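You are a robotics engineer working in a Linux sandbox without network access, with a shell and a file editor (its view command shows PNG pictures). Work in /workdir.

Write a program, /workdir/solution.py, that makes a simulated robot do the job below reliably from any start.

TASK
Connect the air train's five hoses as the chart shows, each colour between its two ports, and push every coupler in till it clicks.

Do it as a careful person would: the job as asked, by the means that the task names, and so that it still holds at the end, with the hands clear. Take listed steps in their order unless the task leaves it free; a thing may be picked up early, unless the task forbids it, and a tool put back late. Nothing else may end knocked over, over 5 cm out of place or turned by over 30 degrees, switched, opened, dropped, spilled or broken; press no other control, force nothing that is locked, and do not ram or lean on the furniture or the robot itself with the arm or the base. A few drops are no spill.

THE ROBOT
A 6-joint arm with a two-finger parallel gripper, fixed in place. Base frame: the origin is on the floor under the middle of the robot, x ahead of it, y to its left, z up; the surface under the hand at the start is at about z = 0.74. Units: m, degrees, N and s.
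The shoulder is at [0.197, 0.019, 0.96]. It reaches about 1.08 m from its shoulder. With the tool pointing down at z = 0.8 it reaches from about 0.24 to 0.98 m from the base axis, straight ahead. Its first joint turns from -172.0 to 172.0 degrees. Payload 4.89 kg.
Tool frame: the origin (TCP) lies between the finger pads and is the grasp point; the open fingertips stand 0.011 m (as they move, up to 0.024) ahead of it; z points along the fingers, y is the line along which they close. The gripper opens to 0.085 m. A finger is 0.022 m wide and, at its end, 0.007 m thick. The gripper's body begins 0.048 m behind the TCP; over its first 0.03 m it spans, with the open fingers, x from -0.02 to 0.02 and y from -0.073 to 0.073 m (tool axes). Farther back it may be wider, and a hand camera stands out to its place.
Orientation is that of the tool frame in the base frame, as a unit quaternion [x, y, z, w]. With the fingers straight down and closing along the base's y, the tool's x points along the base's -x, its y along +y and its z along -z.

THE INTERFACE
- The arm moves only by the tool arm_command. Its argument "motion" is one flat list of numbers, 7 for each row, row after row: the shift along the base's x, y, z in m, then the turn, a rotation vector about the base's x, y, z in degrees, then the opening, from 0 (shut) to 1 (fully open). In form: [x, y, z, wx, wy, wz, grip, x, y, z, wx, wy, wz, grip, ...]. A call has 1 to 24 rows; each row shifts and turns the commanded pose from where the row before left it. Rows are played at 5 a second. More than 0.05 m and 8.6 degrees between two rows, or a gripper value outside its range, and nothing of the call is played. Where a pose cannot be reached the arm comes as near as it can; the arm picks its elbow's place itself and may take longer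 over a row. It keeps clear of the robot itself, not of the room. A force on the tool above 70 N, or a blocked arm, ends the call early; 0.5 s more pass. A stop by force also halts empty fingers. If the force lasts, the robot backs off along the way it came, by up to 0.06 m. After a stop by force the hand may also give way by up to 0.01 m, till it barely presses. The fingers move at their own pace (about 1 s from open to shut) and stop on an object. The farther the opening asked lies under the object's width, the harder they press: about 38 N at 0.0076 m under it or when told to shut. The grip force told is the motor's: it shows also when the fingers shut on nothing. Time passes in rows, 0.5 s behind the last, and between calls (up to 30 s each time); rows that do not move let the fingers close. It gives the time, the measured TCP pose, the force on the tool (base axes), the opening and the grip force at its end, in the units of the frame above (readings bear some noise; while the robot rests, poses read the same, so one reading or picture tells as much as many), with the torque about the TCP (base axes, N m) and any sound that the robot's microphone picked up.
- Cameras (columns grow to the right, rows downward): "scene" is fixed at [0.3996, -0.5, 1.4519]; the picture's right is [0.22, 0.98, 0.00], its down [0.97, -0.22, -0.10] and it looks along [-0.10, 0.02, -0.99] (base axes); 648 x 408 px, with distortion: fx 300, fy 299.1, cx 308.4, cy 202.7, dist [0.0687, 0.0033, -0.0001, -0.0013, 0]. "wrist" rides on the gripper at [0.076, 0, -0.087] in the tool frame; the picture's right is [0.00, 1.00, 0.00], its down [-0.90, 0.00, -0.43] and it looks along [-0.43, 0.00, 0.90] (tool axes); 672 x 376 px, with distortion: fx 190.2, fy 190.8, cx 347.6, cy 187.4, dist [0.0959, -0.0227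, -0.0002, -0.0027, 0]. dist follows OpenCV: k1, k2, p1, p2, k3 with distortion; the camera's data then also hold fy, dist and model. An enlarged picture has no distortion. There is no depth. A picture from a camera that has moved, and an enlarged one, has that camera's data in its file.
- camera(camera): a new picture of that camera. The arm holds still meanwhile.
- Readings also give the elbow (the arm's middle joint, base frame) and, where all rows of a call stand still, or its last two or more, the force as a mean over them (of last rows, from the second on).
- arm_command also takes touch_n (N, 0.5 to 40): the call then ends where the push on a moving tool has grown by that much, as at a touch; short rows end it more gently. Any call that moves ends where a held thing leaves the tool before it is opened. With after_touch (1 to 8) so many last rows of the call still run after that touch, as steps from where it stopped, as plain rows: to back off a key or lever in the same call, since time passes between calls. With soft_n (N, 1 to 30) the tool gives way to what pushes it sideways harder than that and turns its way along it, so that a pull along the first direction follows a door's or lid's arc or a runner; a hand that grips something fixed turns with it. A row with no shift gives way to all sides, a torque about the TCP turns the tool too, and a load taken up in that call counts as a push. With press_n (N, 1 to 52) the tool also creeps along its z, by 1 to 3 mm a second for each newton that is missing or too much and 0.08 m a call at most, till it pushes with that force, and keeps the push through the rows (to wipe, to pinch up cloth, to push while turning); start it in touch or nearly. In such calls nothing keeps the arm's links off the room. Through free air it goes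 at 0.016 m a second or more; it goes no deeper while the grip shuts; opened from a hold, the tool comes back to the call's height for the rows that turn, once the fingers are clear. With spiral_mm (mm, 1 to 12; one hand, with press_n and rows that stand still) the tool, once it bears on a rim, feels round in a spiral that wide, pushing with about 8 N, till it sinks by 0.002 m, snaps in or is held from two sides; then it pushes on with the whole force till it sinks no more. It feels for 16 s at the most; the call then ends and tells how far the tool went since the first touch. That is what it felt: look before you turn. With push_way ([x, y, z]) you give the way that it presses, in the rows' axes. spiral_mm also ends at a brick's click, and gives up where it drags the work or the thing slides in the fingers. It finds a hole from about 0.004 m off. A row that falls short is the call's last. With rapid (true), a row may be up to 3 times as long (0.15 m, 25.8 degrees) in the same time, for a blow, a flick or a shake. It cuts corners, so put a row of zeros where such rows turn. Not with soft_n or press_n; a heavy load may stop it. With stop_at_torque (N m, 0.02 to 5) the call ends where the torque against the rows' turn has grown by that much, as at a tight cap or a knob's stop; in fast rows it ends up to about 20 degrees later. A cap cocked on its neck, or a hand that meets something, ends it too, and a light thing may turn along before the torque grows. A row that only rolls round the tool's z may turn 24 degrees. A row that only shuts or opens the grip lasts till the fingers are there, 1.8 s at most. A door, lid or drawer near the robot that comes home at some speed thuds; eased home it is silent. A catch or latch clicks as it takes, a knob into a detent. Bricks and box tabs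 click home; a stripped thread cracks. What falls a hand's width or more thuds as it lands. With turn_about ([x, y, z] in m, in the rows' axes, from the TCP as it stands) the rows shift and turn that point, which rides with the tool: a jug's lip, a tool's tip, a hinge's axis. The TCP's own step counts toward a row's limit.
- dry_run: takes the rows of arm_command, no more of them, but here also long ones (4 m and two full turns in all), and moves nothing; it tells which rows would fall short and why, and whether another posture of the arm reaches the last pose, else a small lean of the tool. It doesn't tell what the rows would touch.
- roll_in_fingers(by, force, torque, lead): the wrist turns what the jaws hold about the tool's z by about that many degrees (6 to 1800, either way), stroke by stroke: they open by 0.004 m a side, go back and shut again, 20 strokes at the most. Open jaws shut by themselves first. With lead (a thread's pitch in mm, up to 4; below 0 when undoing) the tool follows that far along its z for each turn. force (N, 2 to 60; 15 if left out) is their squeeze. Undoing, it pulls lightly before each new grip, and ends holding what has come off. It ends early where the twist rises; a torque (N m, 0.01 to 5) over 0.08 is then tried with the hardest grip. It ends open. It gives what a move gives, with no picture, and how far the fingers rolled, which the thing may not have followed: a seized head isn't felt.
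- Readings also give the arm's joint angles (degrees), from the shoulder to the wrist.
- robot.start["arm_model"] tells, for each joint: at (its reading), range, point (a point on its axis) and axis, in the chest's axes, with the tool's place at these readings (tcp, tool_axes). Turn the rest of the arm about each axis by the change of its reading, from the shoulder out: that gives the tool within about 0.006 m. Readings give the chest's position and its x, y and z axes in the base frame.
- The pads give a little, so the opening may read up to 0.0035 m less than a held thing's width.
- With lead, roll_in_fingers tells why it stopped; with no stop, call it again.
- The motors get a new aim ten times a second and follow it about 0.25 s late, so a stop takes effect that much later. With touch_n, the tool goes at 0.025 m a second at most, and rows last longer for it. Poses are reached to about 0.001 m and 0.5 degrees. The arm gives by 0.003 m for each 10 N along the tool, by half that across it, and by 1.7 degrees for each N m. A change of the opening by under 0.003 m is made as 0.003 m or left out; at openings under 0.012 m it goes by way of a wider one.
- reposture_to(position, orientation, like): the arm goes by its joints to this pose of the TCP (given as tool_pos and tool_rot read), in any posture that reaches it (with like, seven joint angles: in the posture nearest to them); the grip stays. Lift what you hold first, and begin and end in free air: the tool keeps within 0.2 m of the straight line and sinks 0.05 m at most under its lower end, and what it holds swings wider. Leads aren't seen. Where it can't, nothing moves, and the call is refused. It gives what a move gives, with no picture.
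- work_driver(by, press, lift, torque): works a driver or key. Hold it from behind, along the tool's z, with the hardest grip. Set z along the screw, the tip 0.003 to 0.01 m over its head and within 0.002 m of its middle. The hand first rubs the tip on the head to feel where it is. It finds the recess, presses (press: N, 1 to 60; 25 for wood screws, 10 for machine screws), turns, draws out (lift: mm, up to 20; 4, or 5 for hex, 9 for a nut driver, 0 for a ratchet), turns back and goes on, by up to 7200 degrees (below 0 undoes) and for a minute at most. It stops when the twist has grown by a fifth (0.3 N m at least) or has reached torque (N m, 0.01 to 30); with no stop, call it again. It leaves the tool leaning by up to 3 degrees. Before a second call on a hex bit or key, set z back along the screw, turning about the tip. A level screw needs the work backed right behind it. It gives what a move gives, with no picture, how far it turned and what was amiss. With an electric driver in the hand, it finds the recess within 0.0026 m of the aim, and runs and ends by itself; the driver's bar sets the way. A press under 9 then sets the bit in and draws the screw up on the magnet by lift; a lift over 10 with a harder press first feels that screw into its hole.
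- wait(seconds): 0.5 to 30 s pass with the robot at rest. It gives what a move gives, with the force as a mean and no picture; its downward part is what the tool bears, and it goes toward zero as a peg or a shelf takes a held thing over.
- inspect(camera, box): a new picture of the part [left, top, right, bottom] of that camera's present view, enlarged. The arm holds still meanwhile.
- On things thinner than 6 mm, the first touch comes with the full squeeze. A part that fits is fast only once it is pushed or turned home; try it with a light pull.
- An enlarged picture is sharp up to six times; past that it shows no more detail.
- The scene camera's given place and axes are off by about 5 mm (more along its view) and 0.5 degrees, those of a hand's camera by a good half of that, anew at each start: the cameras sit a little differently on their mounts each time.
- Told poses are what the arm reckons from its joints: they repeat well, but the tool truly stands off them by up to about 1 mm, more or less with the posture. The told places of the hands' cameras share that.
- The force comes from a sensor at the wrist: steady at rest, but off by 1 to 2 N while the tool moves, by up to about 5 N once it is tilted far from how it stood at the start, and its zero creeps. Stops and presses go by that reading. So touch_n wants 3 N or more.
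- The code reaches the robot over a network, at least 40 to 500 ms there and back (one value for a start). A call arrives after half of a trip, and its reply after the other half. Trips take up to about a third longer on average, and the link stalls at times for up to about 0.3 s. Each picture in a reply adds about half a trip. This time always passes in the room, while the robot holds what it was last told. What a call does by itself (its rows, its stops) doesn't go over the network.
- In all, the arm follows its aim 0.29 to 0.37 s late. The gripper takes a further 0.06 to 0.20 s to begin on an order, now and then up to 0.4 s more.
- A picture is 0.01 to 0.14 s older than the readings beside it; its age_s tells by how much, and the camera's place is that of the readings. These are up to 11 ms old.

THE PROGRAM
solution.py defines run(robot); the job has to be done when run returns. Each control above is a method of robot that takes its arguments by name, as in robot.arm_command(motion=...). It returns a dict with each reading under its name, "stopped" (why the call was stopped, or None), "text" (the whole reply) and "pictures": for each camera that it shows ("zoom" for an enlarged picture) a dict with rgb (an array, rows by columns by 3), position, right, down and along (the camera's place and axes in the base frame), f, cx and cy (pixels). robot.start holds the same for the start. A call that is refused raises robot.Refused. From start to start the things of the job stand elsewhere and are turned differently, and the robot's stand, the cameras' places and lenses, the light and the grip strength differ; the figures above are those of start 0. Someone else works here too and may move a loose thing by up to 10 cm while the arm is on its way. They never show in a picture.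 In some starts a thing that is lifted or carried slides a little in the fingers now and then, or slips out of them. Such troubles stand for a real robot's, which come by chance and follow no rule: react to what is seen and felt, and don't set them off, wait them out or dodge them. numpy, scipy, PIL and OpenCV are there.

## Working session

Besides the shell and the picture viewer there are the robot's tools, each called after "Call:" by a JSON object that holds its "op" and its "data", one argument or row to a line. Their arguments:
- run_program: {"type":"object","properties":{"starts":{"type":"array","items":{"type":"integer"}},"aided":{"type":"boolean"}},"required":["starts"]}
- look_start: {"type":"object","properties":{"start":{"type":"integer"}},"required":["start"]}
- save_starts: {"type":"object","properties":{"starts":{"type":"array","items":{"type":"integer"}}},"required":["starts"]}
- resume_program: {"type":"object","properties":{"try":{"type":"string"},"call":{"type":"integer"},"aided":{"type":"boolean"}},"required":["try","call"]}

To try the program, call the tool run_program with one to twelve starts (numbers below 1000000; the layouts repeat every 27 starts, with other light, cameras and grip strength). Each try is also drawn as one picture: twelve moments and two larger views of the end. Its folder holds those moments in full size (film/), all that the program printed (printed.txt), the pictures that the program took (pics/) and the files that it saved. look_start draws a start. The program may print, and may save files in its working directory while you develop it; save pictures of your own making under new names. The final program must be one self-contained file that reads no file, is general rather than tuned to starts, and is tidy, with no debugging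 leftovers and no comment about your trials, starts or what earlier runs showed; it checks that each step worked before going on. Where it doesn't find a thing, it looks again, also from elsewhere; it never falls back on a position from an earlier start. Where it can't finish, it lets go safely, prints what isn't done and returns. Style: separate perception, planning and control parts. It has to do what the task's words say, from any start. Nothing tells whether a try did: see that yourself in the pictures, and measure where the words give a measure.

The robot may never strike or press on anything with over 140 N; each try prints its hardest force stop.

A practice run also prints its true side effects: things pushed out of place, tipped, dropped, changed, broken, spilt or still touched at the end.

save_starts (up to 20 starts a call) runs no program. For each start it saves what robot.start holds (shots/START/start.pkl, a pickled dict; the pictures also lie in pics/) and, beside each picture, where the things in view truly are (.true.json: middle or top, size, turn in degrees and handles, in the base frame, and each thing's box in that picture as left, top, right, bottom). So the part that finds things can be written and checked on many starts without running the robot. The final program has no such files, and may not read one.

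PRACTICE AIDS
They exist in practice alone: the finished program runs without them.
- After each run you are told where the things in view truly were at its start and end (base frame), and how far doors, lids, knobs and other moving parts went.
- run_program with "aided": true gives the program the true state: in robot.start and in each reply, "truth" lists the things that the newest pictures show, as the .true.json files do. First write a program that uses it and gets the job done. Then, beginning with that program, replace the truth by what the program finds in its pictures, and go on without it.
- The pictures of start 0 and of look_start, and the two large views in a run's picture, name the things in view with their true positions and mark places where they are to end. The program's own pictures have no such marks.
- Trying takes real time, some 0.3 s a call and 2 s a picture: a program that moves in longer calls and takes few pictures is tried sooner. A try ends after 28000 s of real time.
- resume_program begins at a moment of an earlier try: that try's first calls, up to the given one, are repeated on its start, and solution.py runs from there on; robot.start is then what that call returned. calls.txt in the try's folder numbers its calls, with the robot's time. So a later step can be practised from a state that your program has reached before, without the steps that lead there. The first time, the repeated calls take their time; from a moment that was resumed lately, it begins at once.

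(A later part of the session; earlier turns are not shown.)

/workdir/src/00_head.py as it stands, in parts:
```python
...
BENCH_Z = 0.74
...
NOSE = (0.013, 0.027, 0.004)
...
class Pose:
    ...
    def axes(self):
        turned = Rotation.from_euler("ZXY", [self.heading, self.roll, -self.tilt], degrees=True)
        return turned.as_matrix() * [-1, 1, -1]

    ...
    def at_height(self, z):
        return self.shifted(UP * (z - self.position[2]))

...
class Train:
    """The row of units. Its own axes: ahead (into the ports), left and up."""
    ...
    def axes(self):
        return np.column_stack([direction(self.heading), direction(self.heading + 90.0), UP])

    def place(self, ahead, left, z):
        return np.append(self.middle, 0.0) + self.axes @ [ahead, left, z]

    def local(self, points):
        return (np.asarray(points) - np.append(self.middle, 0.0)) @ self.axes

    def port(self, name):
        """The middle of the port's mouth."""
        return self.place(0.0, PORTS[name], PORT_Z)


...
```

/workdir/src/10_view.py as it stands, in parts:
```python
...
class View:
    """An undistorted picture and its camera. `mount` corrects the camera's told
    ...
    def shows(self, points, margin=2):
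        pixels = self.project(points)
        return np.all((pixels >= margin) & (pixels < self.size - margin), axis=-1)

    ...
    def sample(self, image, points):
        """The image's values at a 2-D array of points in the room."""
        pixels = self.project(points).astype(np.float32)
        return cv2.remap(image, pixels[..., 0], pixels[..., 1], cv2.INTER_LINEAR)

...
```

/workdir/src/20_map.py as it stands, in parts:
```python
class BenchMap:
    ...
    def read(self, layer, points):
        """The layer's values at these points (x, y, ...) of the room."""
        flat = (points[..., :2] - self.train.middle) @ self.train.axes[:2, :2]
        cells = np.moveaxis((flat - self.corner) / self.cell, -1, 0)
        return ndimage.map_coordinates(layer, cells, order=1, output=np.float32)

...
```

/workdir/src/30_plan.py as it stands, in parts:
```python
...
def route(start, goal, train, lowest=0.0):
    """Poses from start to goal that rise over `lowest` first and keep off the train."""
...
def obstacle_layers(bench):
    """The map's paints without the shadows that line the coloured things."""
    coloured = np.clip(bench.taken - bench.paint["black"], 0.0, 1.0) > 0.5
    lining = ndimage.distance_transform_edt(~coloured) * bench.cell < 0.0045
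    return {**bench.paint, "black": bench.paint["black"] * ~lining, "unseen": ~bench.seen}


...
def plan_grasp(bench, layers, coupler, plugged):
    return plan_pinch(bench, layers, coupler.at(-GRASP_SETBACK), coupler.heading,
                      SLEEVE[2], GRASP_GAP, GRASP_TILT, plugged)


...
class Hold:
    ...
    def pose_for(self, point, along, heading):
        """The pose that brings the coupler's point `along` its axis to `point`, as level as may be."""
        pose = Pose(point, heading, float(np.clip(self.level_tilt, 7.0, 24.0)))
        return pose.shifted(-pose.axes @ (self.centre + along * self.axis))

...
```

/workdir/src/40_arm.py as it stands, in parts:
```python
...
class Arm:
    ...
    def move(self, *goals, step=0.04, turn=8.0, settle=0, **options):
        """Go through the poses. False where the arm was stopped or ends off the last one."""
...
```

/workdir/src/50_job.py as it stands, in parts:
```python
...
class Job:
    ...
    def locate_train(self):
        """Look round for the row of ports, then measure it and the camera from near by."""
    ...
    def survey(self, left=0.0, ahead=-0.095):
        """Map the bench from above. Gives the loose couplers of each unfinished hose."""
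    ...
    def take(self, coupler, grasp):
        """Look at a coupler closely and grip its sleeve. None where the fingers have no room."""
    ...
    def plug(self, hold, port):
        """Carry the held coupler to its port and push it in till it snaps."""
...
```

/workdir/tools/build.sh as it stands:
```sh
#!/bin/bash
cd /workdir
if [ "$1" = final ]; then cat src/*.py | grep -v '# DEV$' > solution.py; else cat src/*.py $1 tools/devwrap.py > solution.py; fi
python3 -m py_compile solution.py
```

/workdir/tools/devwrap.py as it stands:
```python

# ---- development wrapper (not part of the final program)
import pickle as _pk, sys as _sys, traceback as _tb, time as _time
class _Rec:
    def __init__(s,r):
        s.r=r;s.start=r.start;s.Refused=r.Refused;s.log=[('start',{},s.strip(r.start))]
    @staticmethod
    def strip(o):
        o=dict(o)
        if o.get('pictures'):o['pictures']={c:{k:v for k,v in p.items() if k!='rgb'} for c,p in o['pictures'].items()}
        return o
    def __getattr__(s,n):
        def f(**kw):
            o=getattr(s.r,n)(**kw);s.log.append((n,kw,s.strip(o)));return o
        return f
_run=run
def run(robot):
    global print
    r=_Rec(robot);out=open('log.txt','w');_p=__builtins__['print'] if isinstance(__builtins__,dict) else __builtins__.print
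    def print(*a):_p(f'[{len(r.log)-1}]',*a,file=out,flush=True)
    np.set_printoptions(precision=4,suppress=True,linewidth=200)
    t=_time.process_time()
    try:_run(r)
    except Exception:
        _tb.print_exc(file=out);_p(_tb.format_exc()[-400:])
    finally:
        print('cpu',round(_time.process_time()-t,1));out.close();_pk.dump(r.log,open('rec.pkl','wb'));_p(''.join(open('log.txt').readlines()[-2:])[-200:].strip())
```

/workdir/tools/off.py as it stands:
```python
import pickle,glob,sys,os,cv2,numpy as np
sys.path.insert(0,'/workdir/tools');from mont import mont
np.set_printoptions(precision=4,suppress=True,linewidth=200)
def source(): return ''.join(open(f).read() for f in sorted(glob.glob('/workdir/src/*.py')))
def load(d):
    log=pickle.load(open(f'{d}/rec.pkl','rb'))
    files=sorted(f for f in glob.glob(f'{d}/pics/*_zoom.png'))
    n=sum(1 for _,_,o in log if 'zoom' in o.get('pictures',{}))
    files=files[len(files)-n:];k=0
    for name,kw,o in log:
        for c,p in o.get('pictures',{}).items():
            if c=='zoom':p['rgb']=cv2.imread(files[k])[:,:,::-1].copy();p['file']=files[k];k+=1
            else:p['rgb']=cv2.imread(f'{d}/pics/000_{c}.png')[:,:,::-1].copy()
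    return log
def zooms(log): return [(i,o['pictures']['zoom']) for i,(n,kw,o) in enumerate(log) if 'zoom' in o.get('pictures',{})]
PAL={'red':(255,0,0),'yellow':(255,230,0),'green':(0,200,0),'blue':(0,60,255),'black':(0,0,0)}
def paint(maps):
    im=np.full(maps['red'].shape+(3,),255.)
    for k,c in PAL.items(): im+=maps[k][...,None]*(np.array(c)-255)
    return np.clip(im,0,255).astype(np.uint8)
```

```bash
cd /workdir && cat > /tmp/a.py <<'E'
import sys;sys.path.insert(0,'/workdir/tools')
from off import *
log=load('runs/011_start9')
for i,(n,kw,o) in enumerate(log):
    if o.get('stopped') and 'sank' not in o['stopped']: print(i,n,{k:v for k,v in kw.items() if k!='motion'},len(kw.get('motion',[]))//7,o['stopped'][:200],o['tool_pos'],o['contact_force'],o['joint angles'])
for i in (75,76,77,141,142,143):
    n,kw,o=log[i];print(i,n,np.array(kw['motion']).reshape(-1,7)[:,:6].sum(0),len(kw['motion'])//7,o['tool_pos'],o['tool_rot'],o['joint angles'])
print(np.array(log[76][1]['motion']).reshape(-1,7))
E
python3 /tmp/a.py
```

```text
76 arm_command {} 17 stopped in row 5: the held thing left the tool; the commanded pose is now the measured one [0.7182, -0.3556, 0.8233] [-0.3, 0.1, 0.2] [-34.9, 44.9, 0.0, 76.7, 123.9, 101.8, 79.7]
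142 arm_command {} 13 stopped in row 6: the force on the tool passed its limit at 78 N (the readings are from after the stop); the commanded pose is now the measured one [0.5808, -0.5041, 0.7926] [7.2, -9.3, -23.1] [-54.5, 45.5, 0.0, 77.8, 119.1, 90.8, -27.8]
245 arm_command {'touch_n': 5.0} 7 stopped in row 7: the force on the tool changed by as much as was asked; the commanded pose now lies on the row's line, as far along as the tool got [0.5332, -0.4702, 0.7709] [0.1, -0.1, 1.9] [-56.4, 39.9, 0.0, 94.4, 134.4, 90.0, 40.1]
430 arm_command {'touch_n': 5.0} 4 stopped in row 4: the force on the tool changed by as much as was asked; the commanded pose now lies on the row's line, as far along as the tool got [0.5051, -0.4476, 0.7736] [0.3, -0.5, 3.2] [-57.4, 36.1, 0.0, 101.0, 137.0, 89.9, -127.0]
75 arm_command [0. 0. 0. 0. 0. 0.] 1 [0.7283, -0.3629, 0.7661] [0.892, 0.439, -0.094, 0.047] [-34.8, 51.7, 0.0, 72.4, 123.6, 102.1, 92.9]
76 arm_command [-0.0064 -0.0087  0.0349 -0.4869 -0.0313 82.8614] 17 [0.7182, -0.3556, 0.8233] [0.838, 0.535, -0.087, 0.058] [-34.9, 44.9, 0.0, 76.7, 123.9, 101.8, 79.7]
77 arm_command [0. 0. 0. 0. 0. 0.] 1 [0.7182, -0.3557, 0.8233] [0.838, 0.536, -0.087, 0.058] [-34.9, 44.9, 0.0, 76.7, 123.9, 101.8, 79.7]
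141 arm_command [0. 0. 0. 0. 0. 0.] 1 [0.5809, -0.5097, 0.7638] [0.229, 0.973, 0.0, 0.0] [-55.0, 46.8, 0.0, 81.8, 128.7, 90.0, -28.4]
142 arm_command [0.002  0.1188 0.076  0.     0.     0.    ] 13 [0.5808, -0.5041, 0.7926] [0.229, 0.973, 0.02, -0.033] [-54.5, 45.5, 0.0, 77.8, 119.1, 90.8, -27.8]
143 arm_command [0. 0. 0. 0. 0. 0.] 1 [0.5796, -0.5043, 0.7869] [0.23, 0.972, 0.024, -0.039] [-54.5, 46.4, 0.0, 77.1, 118.3, 90.9, -27.8]
[[-0.0029  0.0029  0.0197  0.      0.      0.      0.    ]
 [-0.0029  0.0029  0.0197  0.      0.      0.      0.    ]
 [-0.0029  0.0029  0.0197  0.      0.      0.      0.    ]
 [-0.0005 -0.0007  0.     -0.0367  0.025   6.9051  0.    ]
 [-0.0002 -0.001   0.     -0.0394  0.0204  6.9051  0.    ]
 [ 0.0005 -0.0017  0.     -0.0416  0.0155  6.9051  0.    ]
 [ 0.0011 -0.0024  0.     -0.0432  0.0104  6.9051  0.    ]
 [ 0.0018 -0.003   0.     -0.0441  0.0052  6.9051  0.    ]
 [ 0.0024 -0.0036  0.     -0.0444 -0.0002  6.9051  0.    ]
 [ 0.0001 -0.0013  0.     -0.0441 -0.0055  6.9051  0.    ]
 [-0.0005 -0.0007  0.     -0.0431 -0.0108  6.9051  0.    ]
 [-0.0005 -0.0007  0.     -0.0415 -0.0159  6.9051  0.    ]
 [-0.0005 -0.0007  0.     -0.0393 -0.0207  6.9051  0.    ]
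 [-0.0005 -0.0007  0.     -0.0365 -0.0253  6.9051  0.    ]
 [-0.0005 -0.0007  0.     -0.0332 -0.0295  6.9051  0.    ]
 [ 0.      0.     -0.0242  0.      0.      0.      0.    ]
 [ 0.      0.      0.      0.      0.      0.      0.    ]]
```

View /workdir/runs/011_start9/film.png

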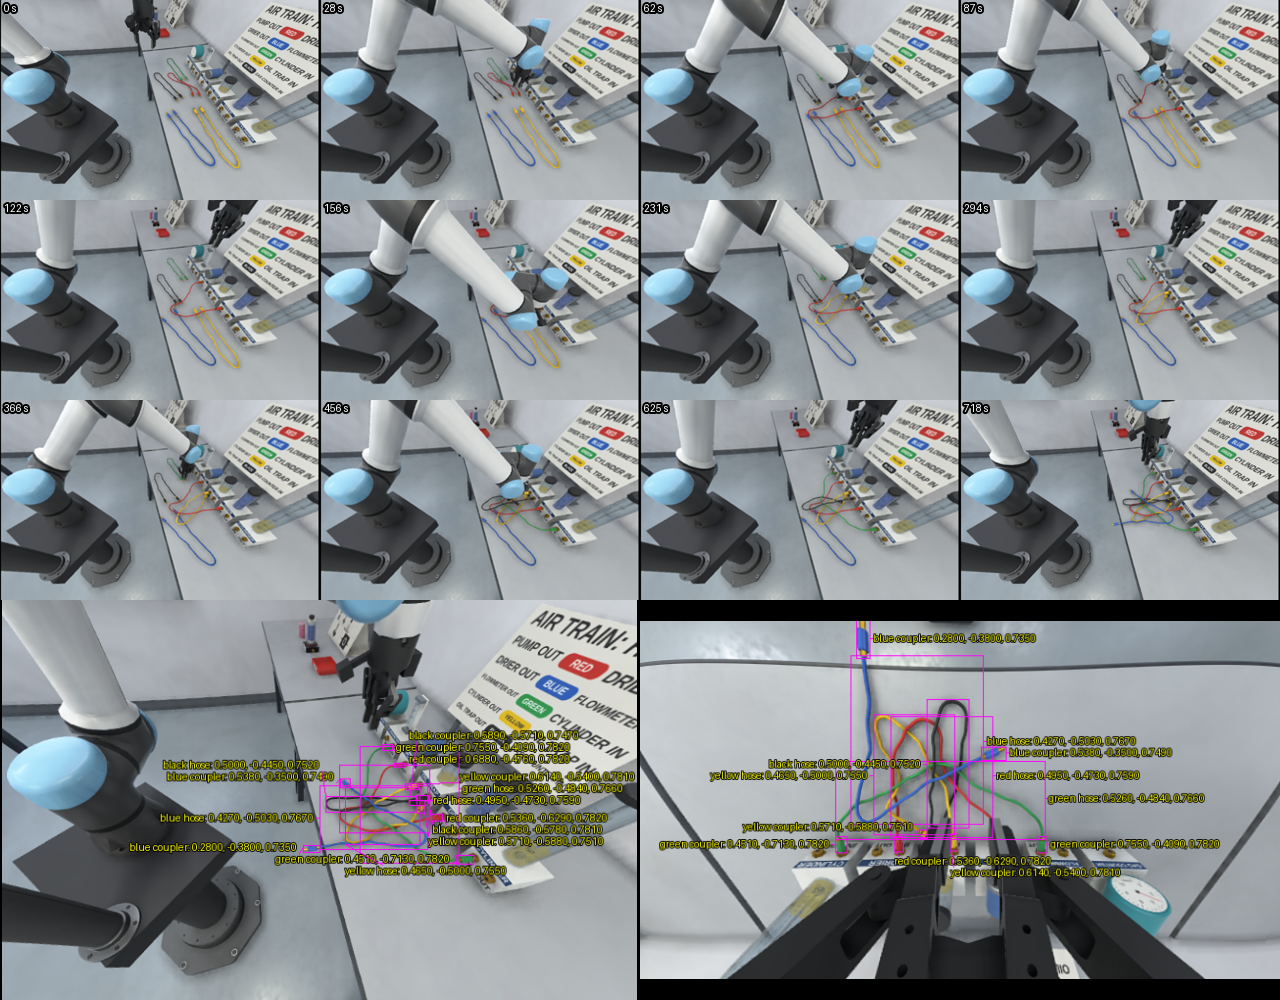

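```bash
cd /workdir && cat > tools/seq.py <<'E'
# usage: seq.py run out.png cols [first last]  : ortho pictures of every survey
import sys,re;sys.path.insert(0,'/workdir/tools')
from off import *
exec(source())
d=sys.argv[1];log=load(d)
t=open(f'{d}/log.txt').read()
m=re.search(r'middle=array\(\[(.*?)\]\), heading=np.float64\((.*?)\)\) \[(.*?)\]',t)
train=Train(np.array(eval(m[1])),float(m[2]));mount=np.array(m[3].split(),float)
ends={int(a):b for a,b in re.findall(r'\[(\d+)\] end (\w+ [a-z ]+)',t)}
lo,hi=(int(sys.argv[4]),int(sys.argv[5])) if len(sys.argv)>4 else (0,9999)
ims=[]
for i,lab in ends.items():
    if not lo<=i<=hi: continue
    vs=[View(log[k][2]['pictures']['zoom'],mount) for k in (i-1,i)]
    a,l=np.meshgrid(np.arange(0.02,-0.40,-0.002),np.arange(0.5,-0.55,-0.002),indexing='ij')
    P=train.place(0,0,0)+np.stack([a,l,a*0+0.746],-1)@train.axes.T
    im=np.zeros(a.shape+(3,),np.uint8)
    for v in vs[::-1]:
        s=v.shows(P);im[s]=v.sample(v.picture['rgb'],P)[s]
    im=np.ascontiguousarray(im[:,:,::-1]);cv2.putText(im,f'{i} next: {lab}',(3,200),0,0.45,(0,0,255),1)
    ims.append(im)
c=int(sys.argv[3])
while len(ims)%c: ims.append(ims[0]*0)
cv2.imwrite(sys.argv[2],np.vstack([np.hstack(ims[k:k+c]) for k in range(0,len(ims),c)]))
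E
python3 tools/seq.py runs/011_start0 /tmp/s0.png 3 0 295; python3 tools/seq.py runs/011_start9 /tmp/s9.png 3 0 255
```

```text
(no output)
```

View /tmp/s0.png

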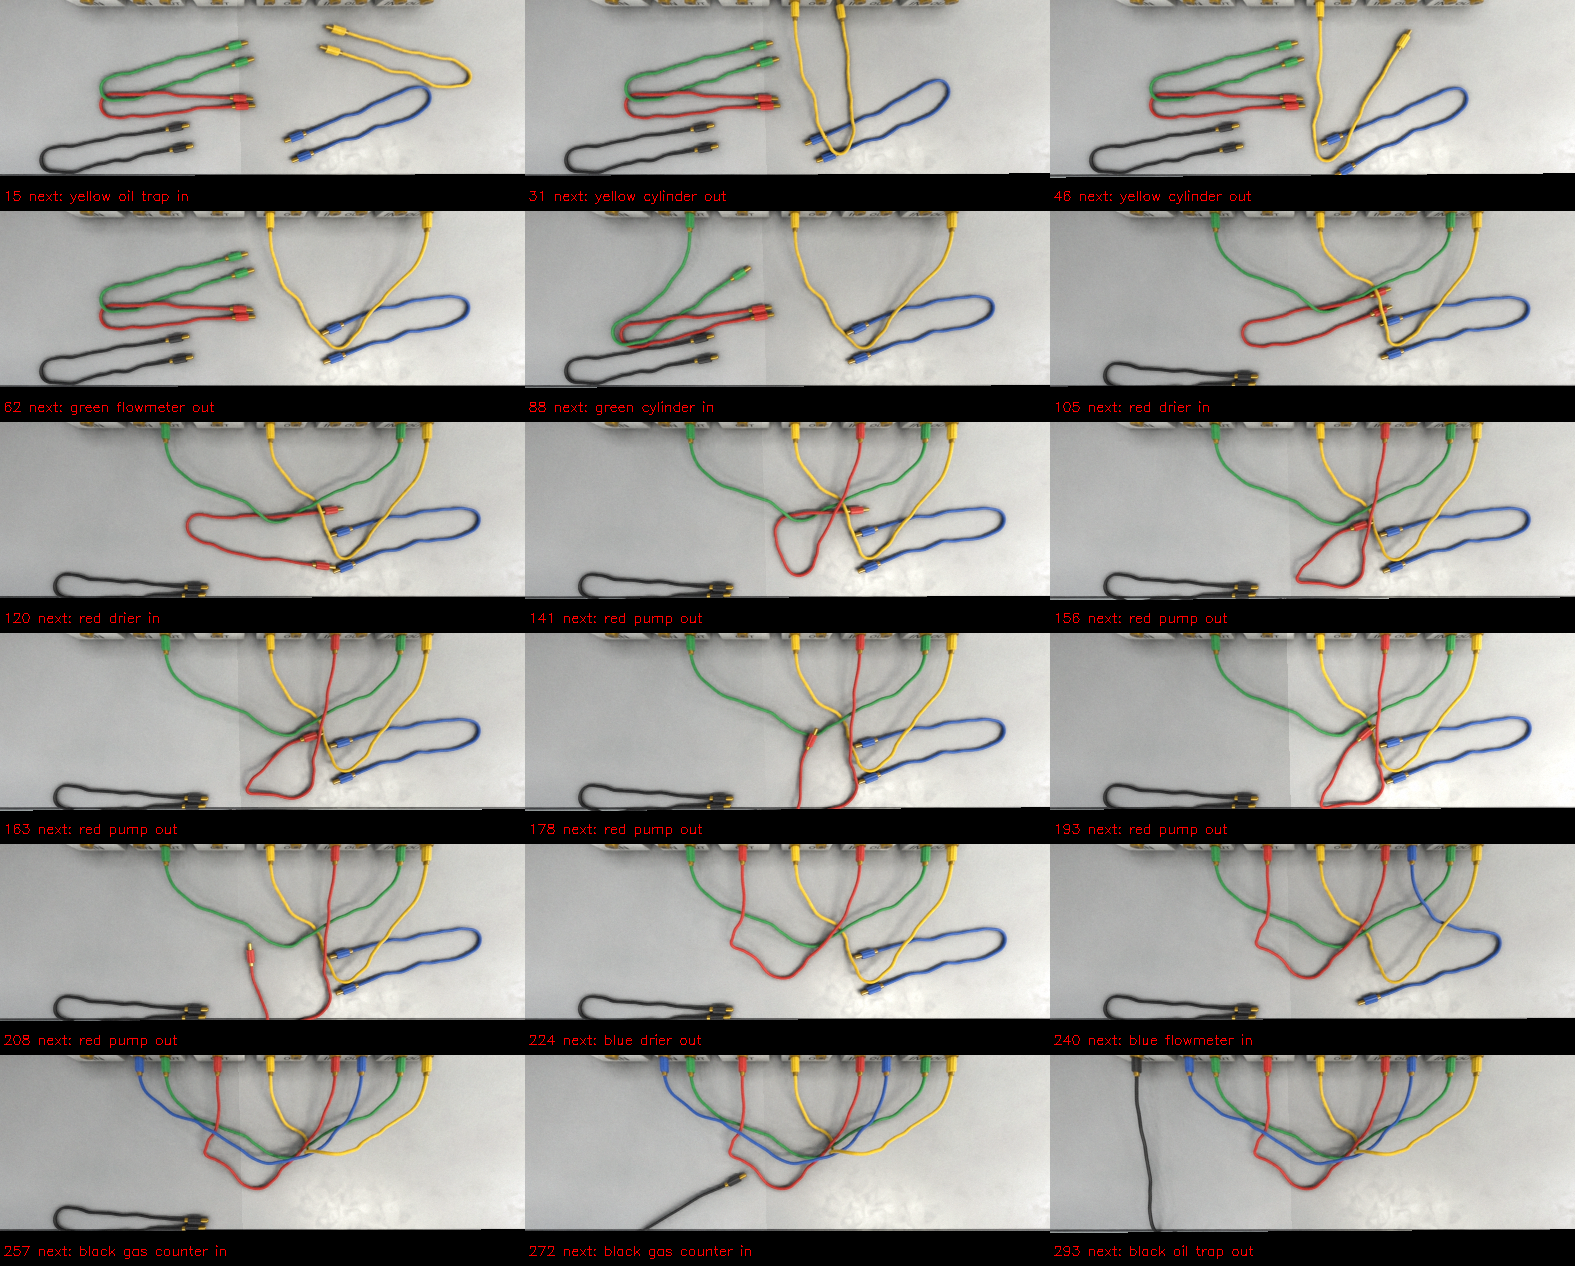

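View /tmp/s9.png

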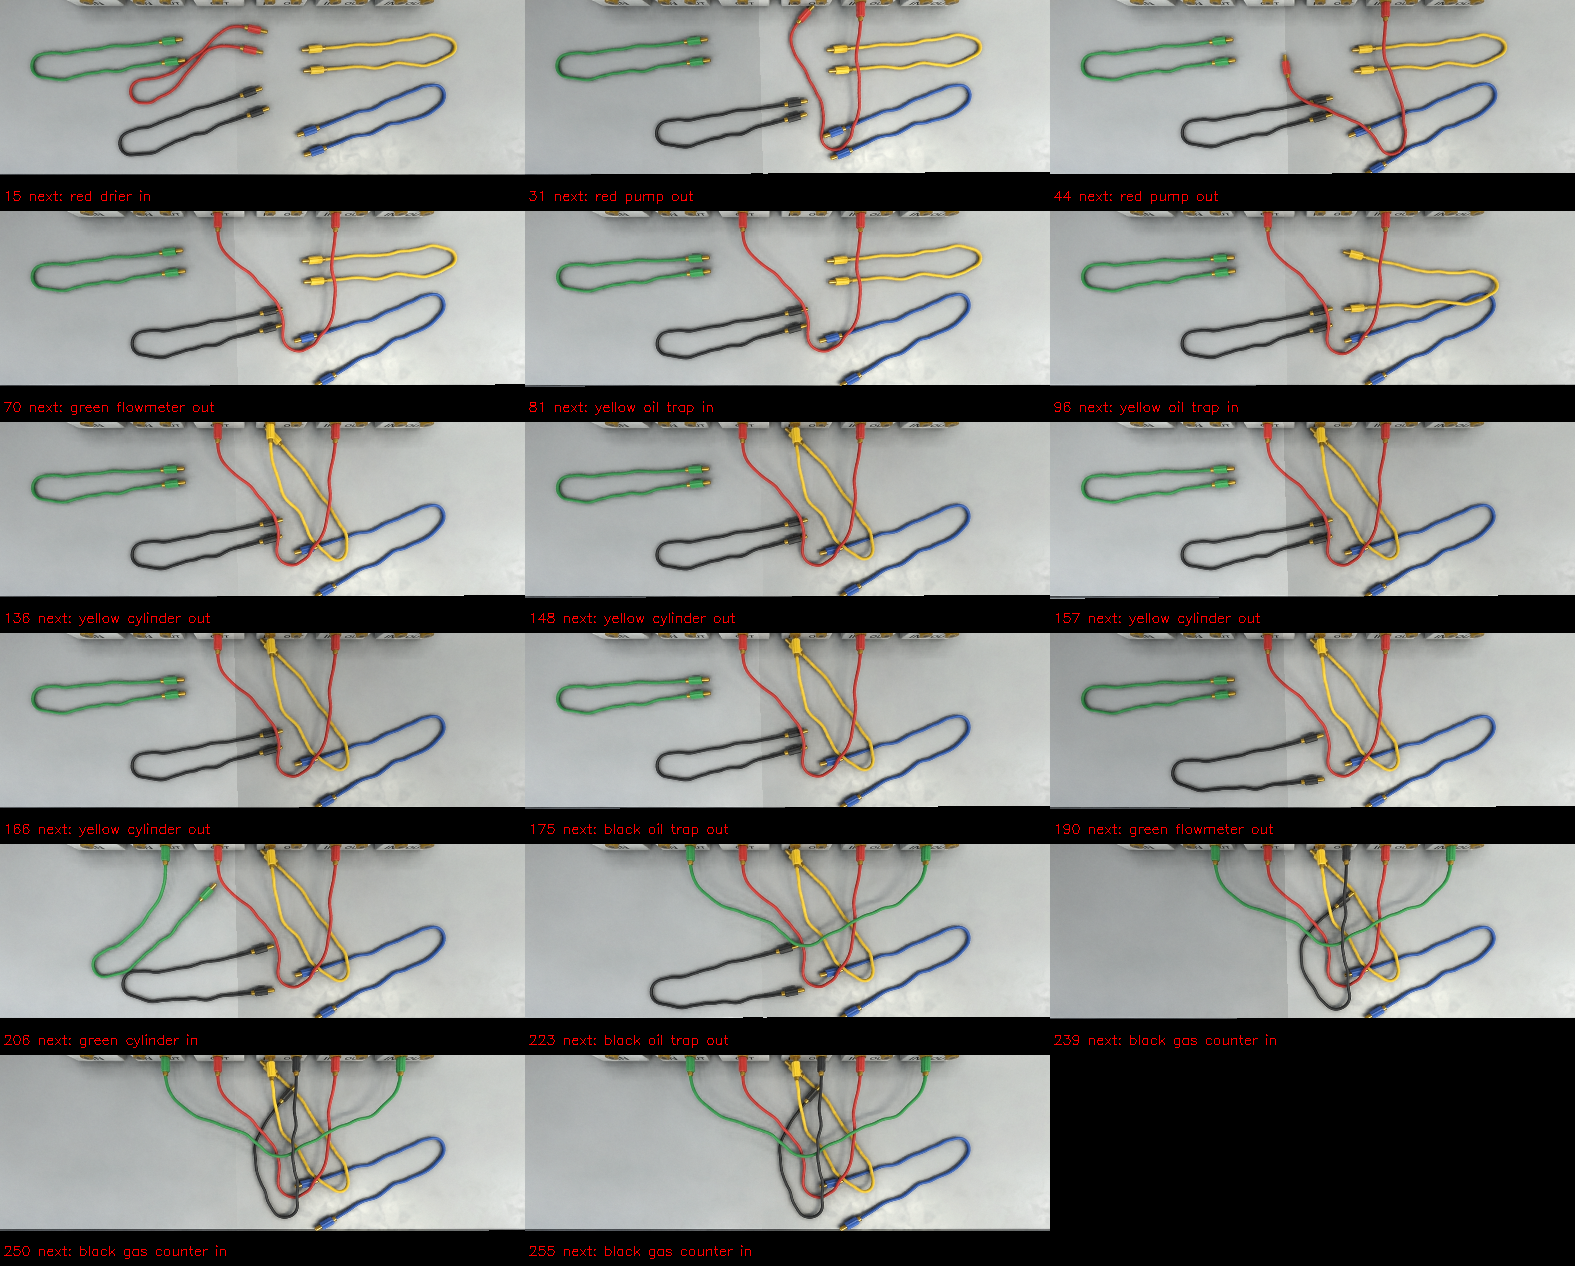

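```bash
cd /workdir && cat > /tmp/a.py <<'E'
import sys,re;sys.path.insert(0,'/workdir/tools')
from off import *
exec(source())
for d in ('runs/011_start0','runs/011_start9','runs/011_start5'):
    log=pickle.load(open(f'{d}/rec.pkl','rb'))
    T=Train(np.zeros(2),-45.)
    for i,(n,kw,o) in enumerate(log):
        if 'spiral_mm' in kw:
            p0=np.array(log[i-1][2]['tool_pos']);p1=np.array(o['tool_pos'])
            print(d[-6:],i,o.get('heard'),'dt',round(o['time']-log[i-1][2]['time'],1),'went',((p1-p0)@T.axes*1e3).round(1),'F',(np.array(o['contact_force'])@T.axes).round(1),'M',(np.array(o['moment'])@T.axes).round(2),'F0',(np.array(log[i-1][2]['contact_force'])@T.axes).round(1))
print(log[24][2]['text'][:900])
E
python3 /tmp/a.py; grep -h ' hose ' runs/011_start*/log.txt | sed -e 's/.*room=//' | head -0
python3 - <<'E'
import re
for s in (0,9,5):
    L=open(f'/workdir/runs/011_start{s}/log.txt').read().split('\n')
    for i,l in enumerate(L):
        if ' hose Pinch' in l and 'end' in L[i+2]:
            prev=[x for x in L[:i] if '] end' in x][-1]
            print(s,prev[:58],'| len,target',l.split(')')[-1][:48],'| then',L[i+2][:58])
E
```

```text
start0 24 snap dt 5.0 went [18.   0.5  1.2] F [-2.4 -0.  -0.1] M [-0.   -0.03  0.01] F0 [-0.5 -0.4  0. ]
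start0 55 snap dt 5.4 went [19.9  0.1  2.3] F [-2.3  0.1 -0.3] M [ 0.01 -0.13  0.  ] F0 [-0.1  0.1 -0.3]
start0 71 None dt 6.6 went [15.8  0.8  1.1] F [-2.5  0.2 -0.8] M [ 0.01 -0.1   0.01] F0 [-0.2  0.1 -0.2]
start0 76 None dt 4.3 went [15.6  0.5 -0.1] F [-2.3  0.4  0. ] M [ 0.02 -0.11 -0.02] F0 [-0.4  0.2 -0.5]
start0 81 snap dt 4.9 went [19.4 -0.4 -0.3] F [-1.6  0.4 -0.8] M [ 0.04 -0.07  0.02] F0 [-0.6 -0.2 -0.1]
start0 98 snap dt 4.8 went [19.4 -1.1  1. ] F [-2.3 -0.2 -0.2] M [-0.03 -0.14 -0.01] F0 [-0.8  1.  -0.2]
start0 129 None dt 6.2 went [15.7 -0.1  1. ] F [-2.9 -1.3  0.1] M [ 0.04 -0.01 -0.03] F0 [-0.6 -0.1 -0.1]
start0 134 snap dt 5.6 went [18.6 -0.2  0.6] F [-1.8 -0.3 -1.2] M [-0.06 -0.12  0.  ] F0 [-0.7  0.4 -0.3]
start0 217 snap dt 5.6 went [19.2  0.6  0.6] F [-1.4  0.4 -0.6] M [-0.06 -0.07  0.02] F0 [-1.3  0.1 -0.5]
start0 233 snap dt 5.6 went [18.6 -0.4  2.3] F [-2.1  1.  -1.3] M [-0.04 -0.2   0.07] F0 [-0.7 -0.1 -0.3]
start0 250 snap dt 5.4 went [21.3  0.1  1.2] F [-3.3  0.9 -0.5] M [-0.08 -0.21  0.1 ] F0 [-1.9 -0.6 -0.5]
start0 281 None dt 7.0 went [15.5  0.9  0.8] F [-2.9  0.6 -1.2] M [-0.03 -0.18  0.05] F0 [-2.8 -0.1 -0.6]
start0 286 snap dt 6.2 went [18.5  0.2  0.2] F [-3.   0.6 -0.8] M [-0.08 -0.16  0.03] F0 [-2.5  0.1 -0.6]
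start9 24 snap dt 4.4 went [18.5 -0.1  1.6] F [-1.6  0.2 -1.1] M [ 0.08 -0.11  0.  ] F0 [-1.7 -0.7 -0.8]
start9 53 None dt 6.2 went [13.7 -0.7  2.4] F [-3.7 -1.  -1.7] M [ 0.13 -0.34  0.03] F0 [-1.6 -0.4 -1. ]
start9 58 None dt 6.1 went [15.3  0.4  1.1] F [-2.9 -0.1 -1.5] M [ 0.03 -0.25  0.03] F0 [-1.6 -1.3 -1.8]
start9 63 snap dt 5.5 went [19.8  0.1  0.2] F [-2.3 -0.2 -1. ] M [ 0.04 -0.23  0.  ] F0 [-1.2 -0.8 -1. ]
start9 105 snap dt 7.8 went [19.7 -3.3  2.2] F [-2.1  0.4 -0.6] M [-0.06 -0.2  -0.01] F0 [-1.4 -0.1 -1.2]
start9 113 None dt 8.6 went [ 0.7 -0.   0.8] F [-1.8 -0.8 -0.3] M [ 0.01 -0.09 -0.05] F0 [-2.4 -2.7 -0.6]
start9 121 None dt 8.6 went [ 0.8 -0.6  0.6] F [-2.4 -0.6 -0.6] M [-0.01 -0.14 -0.04] F0 [-1.4 -3.1 -1. ]
start9 129 None dt 8.7 went [1.3 0.1 0.7] F [-1.6 -0.5 -0.5] M [ 0.01 -0.17 -0.04] F0 [-2.  -3.7 -0.7]
start9 199 snap dt 5.5 went [18.3 -0.2  0.4] F [-1.5 -0.1 -1.9] M [ 0.03 -0.01  0.  ] F0 [-1.5 -0.1 -1.3]
start9 216 snap dt 5.1 went [17.7 -1.1  1.9] F [-2.2  0.4 -0.2] M [-0.08 -0.16 -0.03] F0 [-1.6  0.3 -1.6]
start9 232 snap dt 5.3 went [17.5 -1.4  1.7] F [-2.3 -1.1 -1.4] M [ 0.04 -0.2  -0.02] F0 [-1.9 -0.6 -1.4]
start5 25 snap dt 5.5 went [18.7 -0.1  1.7] F [-1.4  0.7 -1.5] M [-0.13 -0.14  0.  ] F0 [-0.6  1.  -0.9]
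start5 41 snap dt 5.0 went [17.7  0.3  1.6] F [-2.8  0.1 -0.3] M [-0.18 -0.21 -0.01] F0 [-0.1  1.  -0.8]
start5 83 snap dt 5.6 went [21.4  0.6  1.6] F [-1.9  0.2 -0.3] M [-0.1  -0.13 -0.04] F0 [-0.7  0.8 -0.6]
start5 99 snap dt 5.3 went [16.9 -0.9  1. ] F [-1.7  0.1 -0.7] M [-0.21 -0.13 -0.04] F0 [-0.1  2.   0.4]
start5 193 None dt 5.8 went [17.4  0.  -2. ] F [-1.8  0.6 -1.7] M [-0.13 -0.19 -0.01] F0 [-0.9  0.8 -0.3]
start5 198 None dt 10.0 went [16.5 -0.8 -0.4] F [-2.4  0.8 -2. ] M [-0.1  -0.25  0.  ] F0 [-0.9  1.2 -0.8]
start5 203 None dt 4.8 went [17.3  0.6 -1.3] F [-3.2  0.8 -0.6] M [-0.14 -0.24  0.  ] F0 [-0.3  1.  -1.1]
start5 223 None dt 6.3 went [16.  -0.8  0.7] F [-2.8  1.1 -1.1] M [-0.08 -0.32  0.06] F0 [-0.7 -0.  -0.4]
start5 228 None dt 4.4 went [15.1  0.2  0.8] F [-1.9  0.5 -1. ] M [-0.1  -0.11  0.01] F0 [-0.8  0.5 -0.7]
start5 233 None dt 4.6 went [14.9 -0.2  0.7] F [-3.1  1.  -0.4] M [-0.14 -0.17  0.02] F0 [-0.6  0.4 -0.8]
start5 327 snap dt 4.7 went [15.6 -0.5  1.2] F [-2.1 -0.6 -1.4] M [ 0.06 -0.18  0.  ] F0 [-0.8  0.2 -1.3]
start5 343 snap dt 5.3 went [18.5 -0.1  0.7] F [-1.4  0.3 -0.7] M [ 0.02 -0.12 -0.01] F0 [-1.1  0.4 -0.9]
start5 387 snap dt 6.1 went [20.6 -0.4 -0.6] F [-3.3 -0.4 -1.4] M [-0.08 -0.15  0.01] F0 [-0.5  0.1 -1. ]
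time: 46.9
tool_pos: [0.3253, -0.5879, 0.8]
tool_rot: [0.38, 0.919, -0.041, 0.099]
contact_force: [0.3, 1.1, -0.9]
moment: [-0.19, -0.01, -0.05]
finger_gap: 0.0148
finger_force: 38.7
joint angles: [-80.4, 32.7, 0.0, 106.9, 149.7, 82.9, -35.0]
elbow: [0.1048, -0.2249, 1.3181]
joints allow a turn about the tool's z of: [210.0, -140.0]
chest position: [-0.0, 0.0, 0.96]
chest axes: [[1.0, 0.0, 0.0], [0.0, 1.0, 0.0], [0.0, 0.0, 1.0]]
0 [31] end yellow cylinder out [-0.018 -0.13 ] 15 0.87 set() | len,target  0.04 0.0 [-0.105  -0.195   0.7474] | then [46] end yellow cylinder out [-0.064 -0.204] -30 0.97 set(
0 [105] end red drier in [-0.18  -0.156] -67 0.66 {'yellow'} | len,target  0.04 0.0 [-0.25   -0.12    0.7474] | then [120] end red drier in [-0.266 -0.144] -97 0.95 set() {'re
0 [141] end red pump out [-0.156 -0.16 ] -82 0.89 {'yellow'} | len,target  0.155 0.0 [-0.255  -0.125   0.7474] | then [156] end red pump out [-0.186 -0.122] -75 0.82 {'red'} {'
0 [163] end red pump out [-0.188 -0.122] -75 0.82 {'red'} {' | len,target  0.04 0.0 [-0.26   -0.08    0.7474] | then [178] end red pump out [-0.194 -0.072] -30 0.93 {'green', 
0 [178] end red pump out [-0.194 -0.072] -30 0.93 {'green',  | len,target  0.04 0.0 [-0.245  -0.1     0.7474] | then [193] end red pump out [-0.18 -0.13] -52 0.89 {'yellow', '
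0 [193] end red pump out [-0.18 -0.13] -52 0.89 {'yellow', ' | len,target  0.04 0.0 [-0.225  -0.03    0.7474] | then [208] end red pump out [-0.204  0.   ] 8 0.86 set() {'red'
0 [257] end black gas counter in [-0.308  0.112] -90 0.88 {' | len,target  0.045 0.0 [-0.255   0.09    0.7474] | then [272] end black gas counter in [-0.23   0.084] -60 0.93 se
9 [31] end red pump out [-0.01  -0.058] -45 0.87 {'train', ' | len,target  0.05500000000000001 0.0 [-0.105   0.005   0.747 | then [44] end red pump out [-0.114  0.028] 7 0.97 set() {'red':
9 [81] end yellow oil trap in [-0.118 -0.134] 90 0.92 set()  | len,target  0.05 0.0 [-0.175  -0.115   0.7474] | then [96] end yellow oil trap in [-0.172 -0.116] 90 0.95 set() 
9 [175] end black oil trap out [-0.212 -0.038] -75 0.85 set( | len,target  0.04 0.0 [-0.27   -0.015   0.7474] | then [190] end green flowmeter out [-0.074  0.16 ] -90 0.94 set
9 [389] end yellow cylinder out [-0.11  -0.128] -150 0.75 {' | len,target  0.04 180.0 [-0.155  -0.22    0.7474] | then [403] end yellow cylinder out [-0.02  -0.116] 37 0.89 {'tr
5 [48] end yellow cylinder out [-0.064 -0.098] 105 0.99 {'tr | len,target  0.095 0.0 [-0.105  -0.15    0.7474] | then [61] end yellow cylinder out [-0.024 -0.228] -15 1.0 {'tra
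5 [61] end yellow cylinder out [-0.024 -0.228] -15 1.0 {'tra | len,target  0.04 0.0 [-0.105  -0.335   0.7474] | then [74] end yellow cylinder out [-0.104 -0.352] -37 0.98 set(
5 [106] end green flowmeter out [-0.   -0.13] 30 0.63 {'trai | len,target  0.1 0.0 [-0.105  -0.225   0.7474] | then [119] end red pump out [-0.028 -0.216] -45 0.94 {'train'} 
5 [158] end green flowmeter out [-0.072 -0.14 ] 45 0.91 set( | len,target  0.075 0.0 [-0.125  -0.12    0.7474] | then [173] end green flowmeter out [-0.124 -0.114] 53 0.95 set(
5 [244] end red pump out [-0.042  0.004] 38 0.84 {'train'} { | len,target  0.04 0.0 [-0.105   0.05    0.7474] | then [257] end red pump out [-0.056  0.024] 45 0.89 {'green', '
5 [288] end black oil trap out [-0.282  0.004] -90 0.93 {'bl | len,target  0.04 0.0 [-0.215  -0.035   0.7474] | then [303] end black oil trap out [-0.238 -0.038] -90 0.91 {'bl
5 [303] end black oil trap out [-0.238 -0.038] -90 0.91 {'bl | len,target  0.04 0.0 [-0.16   -0.015   0.7474] | then [318] end black gas counter in [-0.158 -0.014] -90 0.95 se
5 [362] end blue drier out [-0.312 -0.116] 90 0.96 {'unseen' | len,target  0.045 0.0 [-0.27   -0.06    0.7474] | then [377] end blue flowmeter in [-0.254 -0.078] 60 0.95 set() 
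5 [430] end blue drier out [-0.208 -0.186] -52 0.87 {'red',  | len,target  0.10500000000000001 0.0 [-0.115  -0.125   0.747 | then [445] end blue drier out [-0.056 -0.096] -45 0.78 {'train'
5 [445] end blue drier out [-0.056 -0.096] -45 0.78 {'train' | len,target  0.13999999999999999 0.0 [-0.105  -0.12    0.747 | then [458] end blue drier out [-0.168 -0.156] -67 0.89 set() {'
```

```bash
cd /workdir && python3 - <<'E'
import json,glob
print(open('runs/011_start9/pics/000_scene.json').read()[:600])
E
cat > /tmp/x1.py <<'E'

def _work(self):
    self.locate_train()
    loose=self.survey()
    c=max(loose['yellow'],key=lambda c:self.train.local(c.centre)[0])
    g=plan_grasp(self.bench,obstacle_layers(self.bench),c,set())
    hold=self.take(c,g)
    arm=self.arm
    def shot():
        arm.robot.inspect(camera='scene',box=[270,90,600,400])
    for h in (0.085,0.13,0.18,0.24,0.32,0.42):
        arm.move(arm.pose.at_height(BENCH_Z+h),step=0.02,settle=3);shot();print(h,arm.force)
    arm.move(arm.pose.at_height(BENCH_Z+0.14),step=0.02,settle=3);shot()
    p=hold.pose_for(self.train.port('cylinder out')-0.028*self.train.axes[:,0],NOSE[1],self.train.heading)
    arm.move(*route(arm.pose,p.at_height(BENCH_Z+0.14),self.train,BENCH_Z+0.14),step=0.02,settle=3);shot()
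    self.plug(hold,'cylinder out');self.survey();shot()
Job.work=_work
E
tools/build.sh /tmp/x1.py
```

```text
{"position": [0.0518, -0.4988, 1.2927], "right": [0.5613, -0.8276, 0.0], "down": [-0.654, -0.4436, -0.6128], "along": [0.5071, 0.344, -0.7903], "f": 220.0, "cx": 308.4, "cy": 202.7, "fy": 219.4, "dist": [0.0687, 0.0033, -0.0001, -0.0013, 0], "model": "radial", "age_s": 0.02}
```

Call:
{"op": "run_program", "data": {
  "starts": [9]
}}

```text
start 9: the program ran to its end; ended at 77 s after 51 calls; force stops 0; side effects: none; picture: runs/012_start9/film.png
truly, at the start (base frame, m): red hose middle [0.665, -0.355, 0.744]; red coupler middle [0.594, -0.47, 0.747], turned 125.0 degrees; red coupler middle [0.616, -0.506, 0.747], turned -75.0 degrees; blue hose middle [0.312, -0.569, 0.744]; blue coupler middle [0.361, -0.417, 0.747], turned -26.0 degrees; blue coupler middle [0.399, -0.436, 0.747], turned 155.0 degrees; green hose middle [0.801, -0.234, 0.744]; green coupler middle [0.687, -0.345, 0.747], turned 142.0 degrees; green coupler middle [0.72, -0.371, 0.747], turned -38.0 degrees; yellow hose middle [0.391, -0.666, 0.744]; yellow coupler middle [0.476, -0.532, 0.747], turned -42.0 degrees; yellow coupler middle [0.508, -0.559, 0.747], turned 141.0 degrees; black hose middle [0.585, -0.26, 0.744]; black coupler middle [0.498, -0.393, 0.747], turned 155.0 degrees; black coupler middle [0.535, -0.411, 0.747], turned -26.0 degrees
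truly, at the end (base frame, m): red hose middle [0.665, -0.355, 0.744]; red coupler middle [0.594, -0.47, 0.747], turned 125.0 degrees; red coupler middle [0.616, -0.506, 0.747], turned -75.0 degrees; blue hose middle [0.311, -0.569, 0.744]; blue coupler middle [0.361, -0.417, 0.747], turned -26.0 degrees; blue coupler middle [0.399, -0.436, 0.747], turned 156.0 degrees; green hose middle [0.801, -0.234, 0.744]; green coupler middle [0.687, -0.345, 0.747], turned 142.0 degrees; green coupler middle [0.72, -0.371, 0.747], turned -38.0 degrees; yellow hose middle [0.281, -0.637, 0.754]; yellow coupler middle [0.438, -0.6, 0.748], turned 54.0 degrees; yellow coupler middle [0.417, -0.748, 0.782], turned 43.0 degrees; black hose middle [0.585, -0.26, 0.744]; black coupler middle [0.498, -0.393, 0.747], turned 155.0 degrees; black coupler middle [0.535, -0.411, 0.747], turned -26.0 degrees
to gas counter in, blue to flowmeter in, green to flowmeter out, red to pump out, yellow to oil trap in, black to oil trap out, red to drier in, blue to drier out, green to cylinder in.
[51] cpu 4.5
```

```bash
cd /workdir && ls runs/012_start9/pics | tail -32 | grep png | tr '\n' ' '; python3 - <<'E'
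import sys;sys.path.insert(0,'/workdir/tools')
from off import *
log=load('runs/012_start9')
fs=[o['pictures']['zoom']['file'] for n,kw,o in log if kw.get('camera')=='scene']
ims=[cv2.resize(cv2.imread(f),None,fx=1,fy=1) for f in fs];print(ims[0].shape,len(ims))
ims=[cv2.resize(i,(500,470)) for i in ims]
cv2.imwrite('/tmp/m.png',np.vstack([np.hstack(ims[k:k+3]) for k in (0,3,6)]))
E
```

```text
017_zoom.png 018_zoom.png 021_zoom.png 027_zoom.png 029_zoom.png 032_zoom.png 034_zoom.png 036_zoom.png 039_zoom.png 041_zoom.png 044_zoom.png 046_zoom.png 053_zoom.png 056_zoom.png 057_zoom.png 058_zoom.png (411, 648, 3) 9
```

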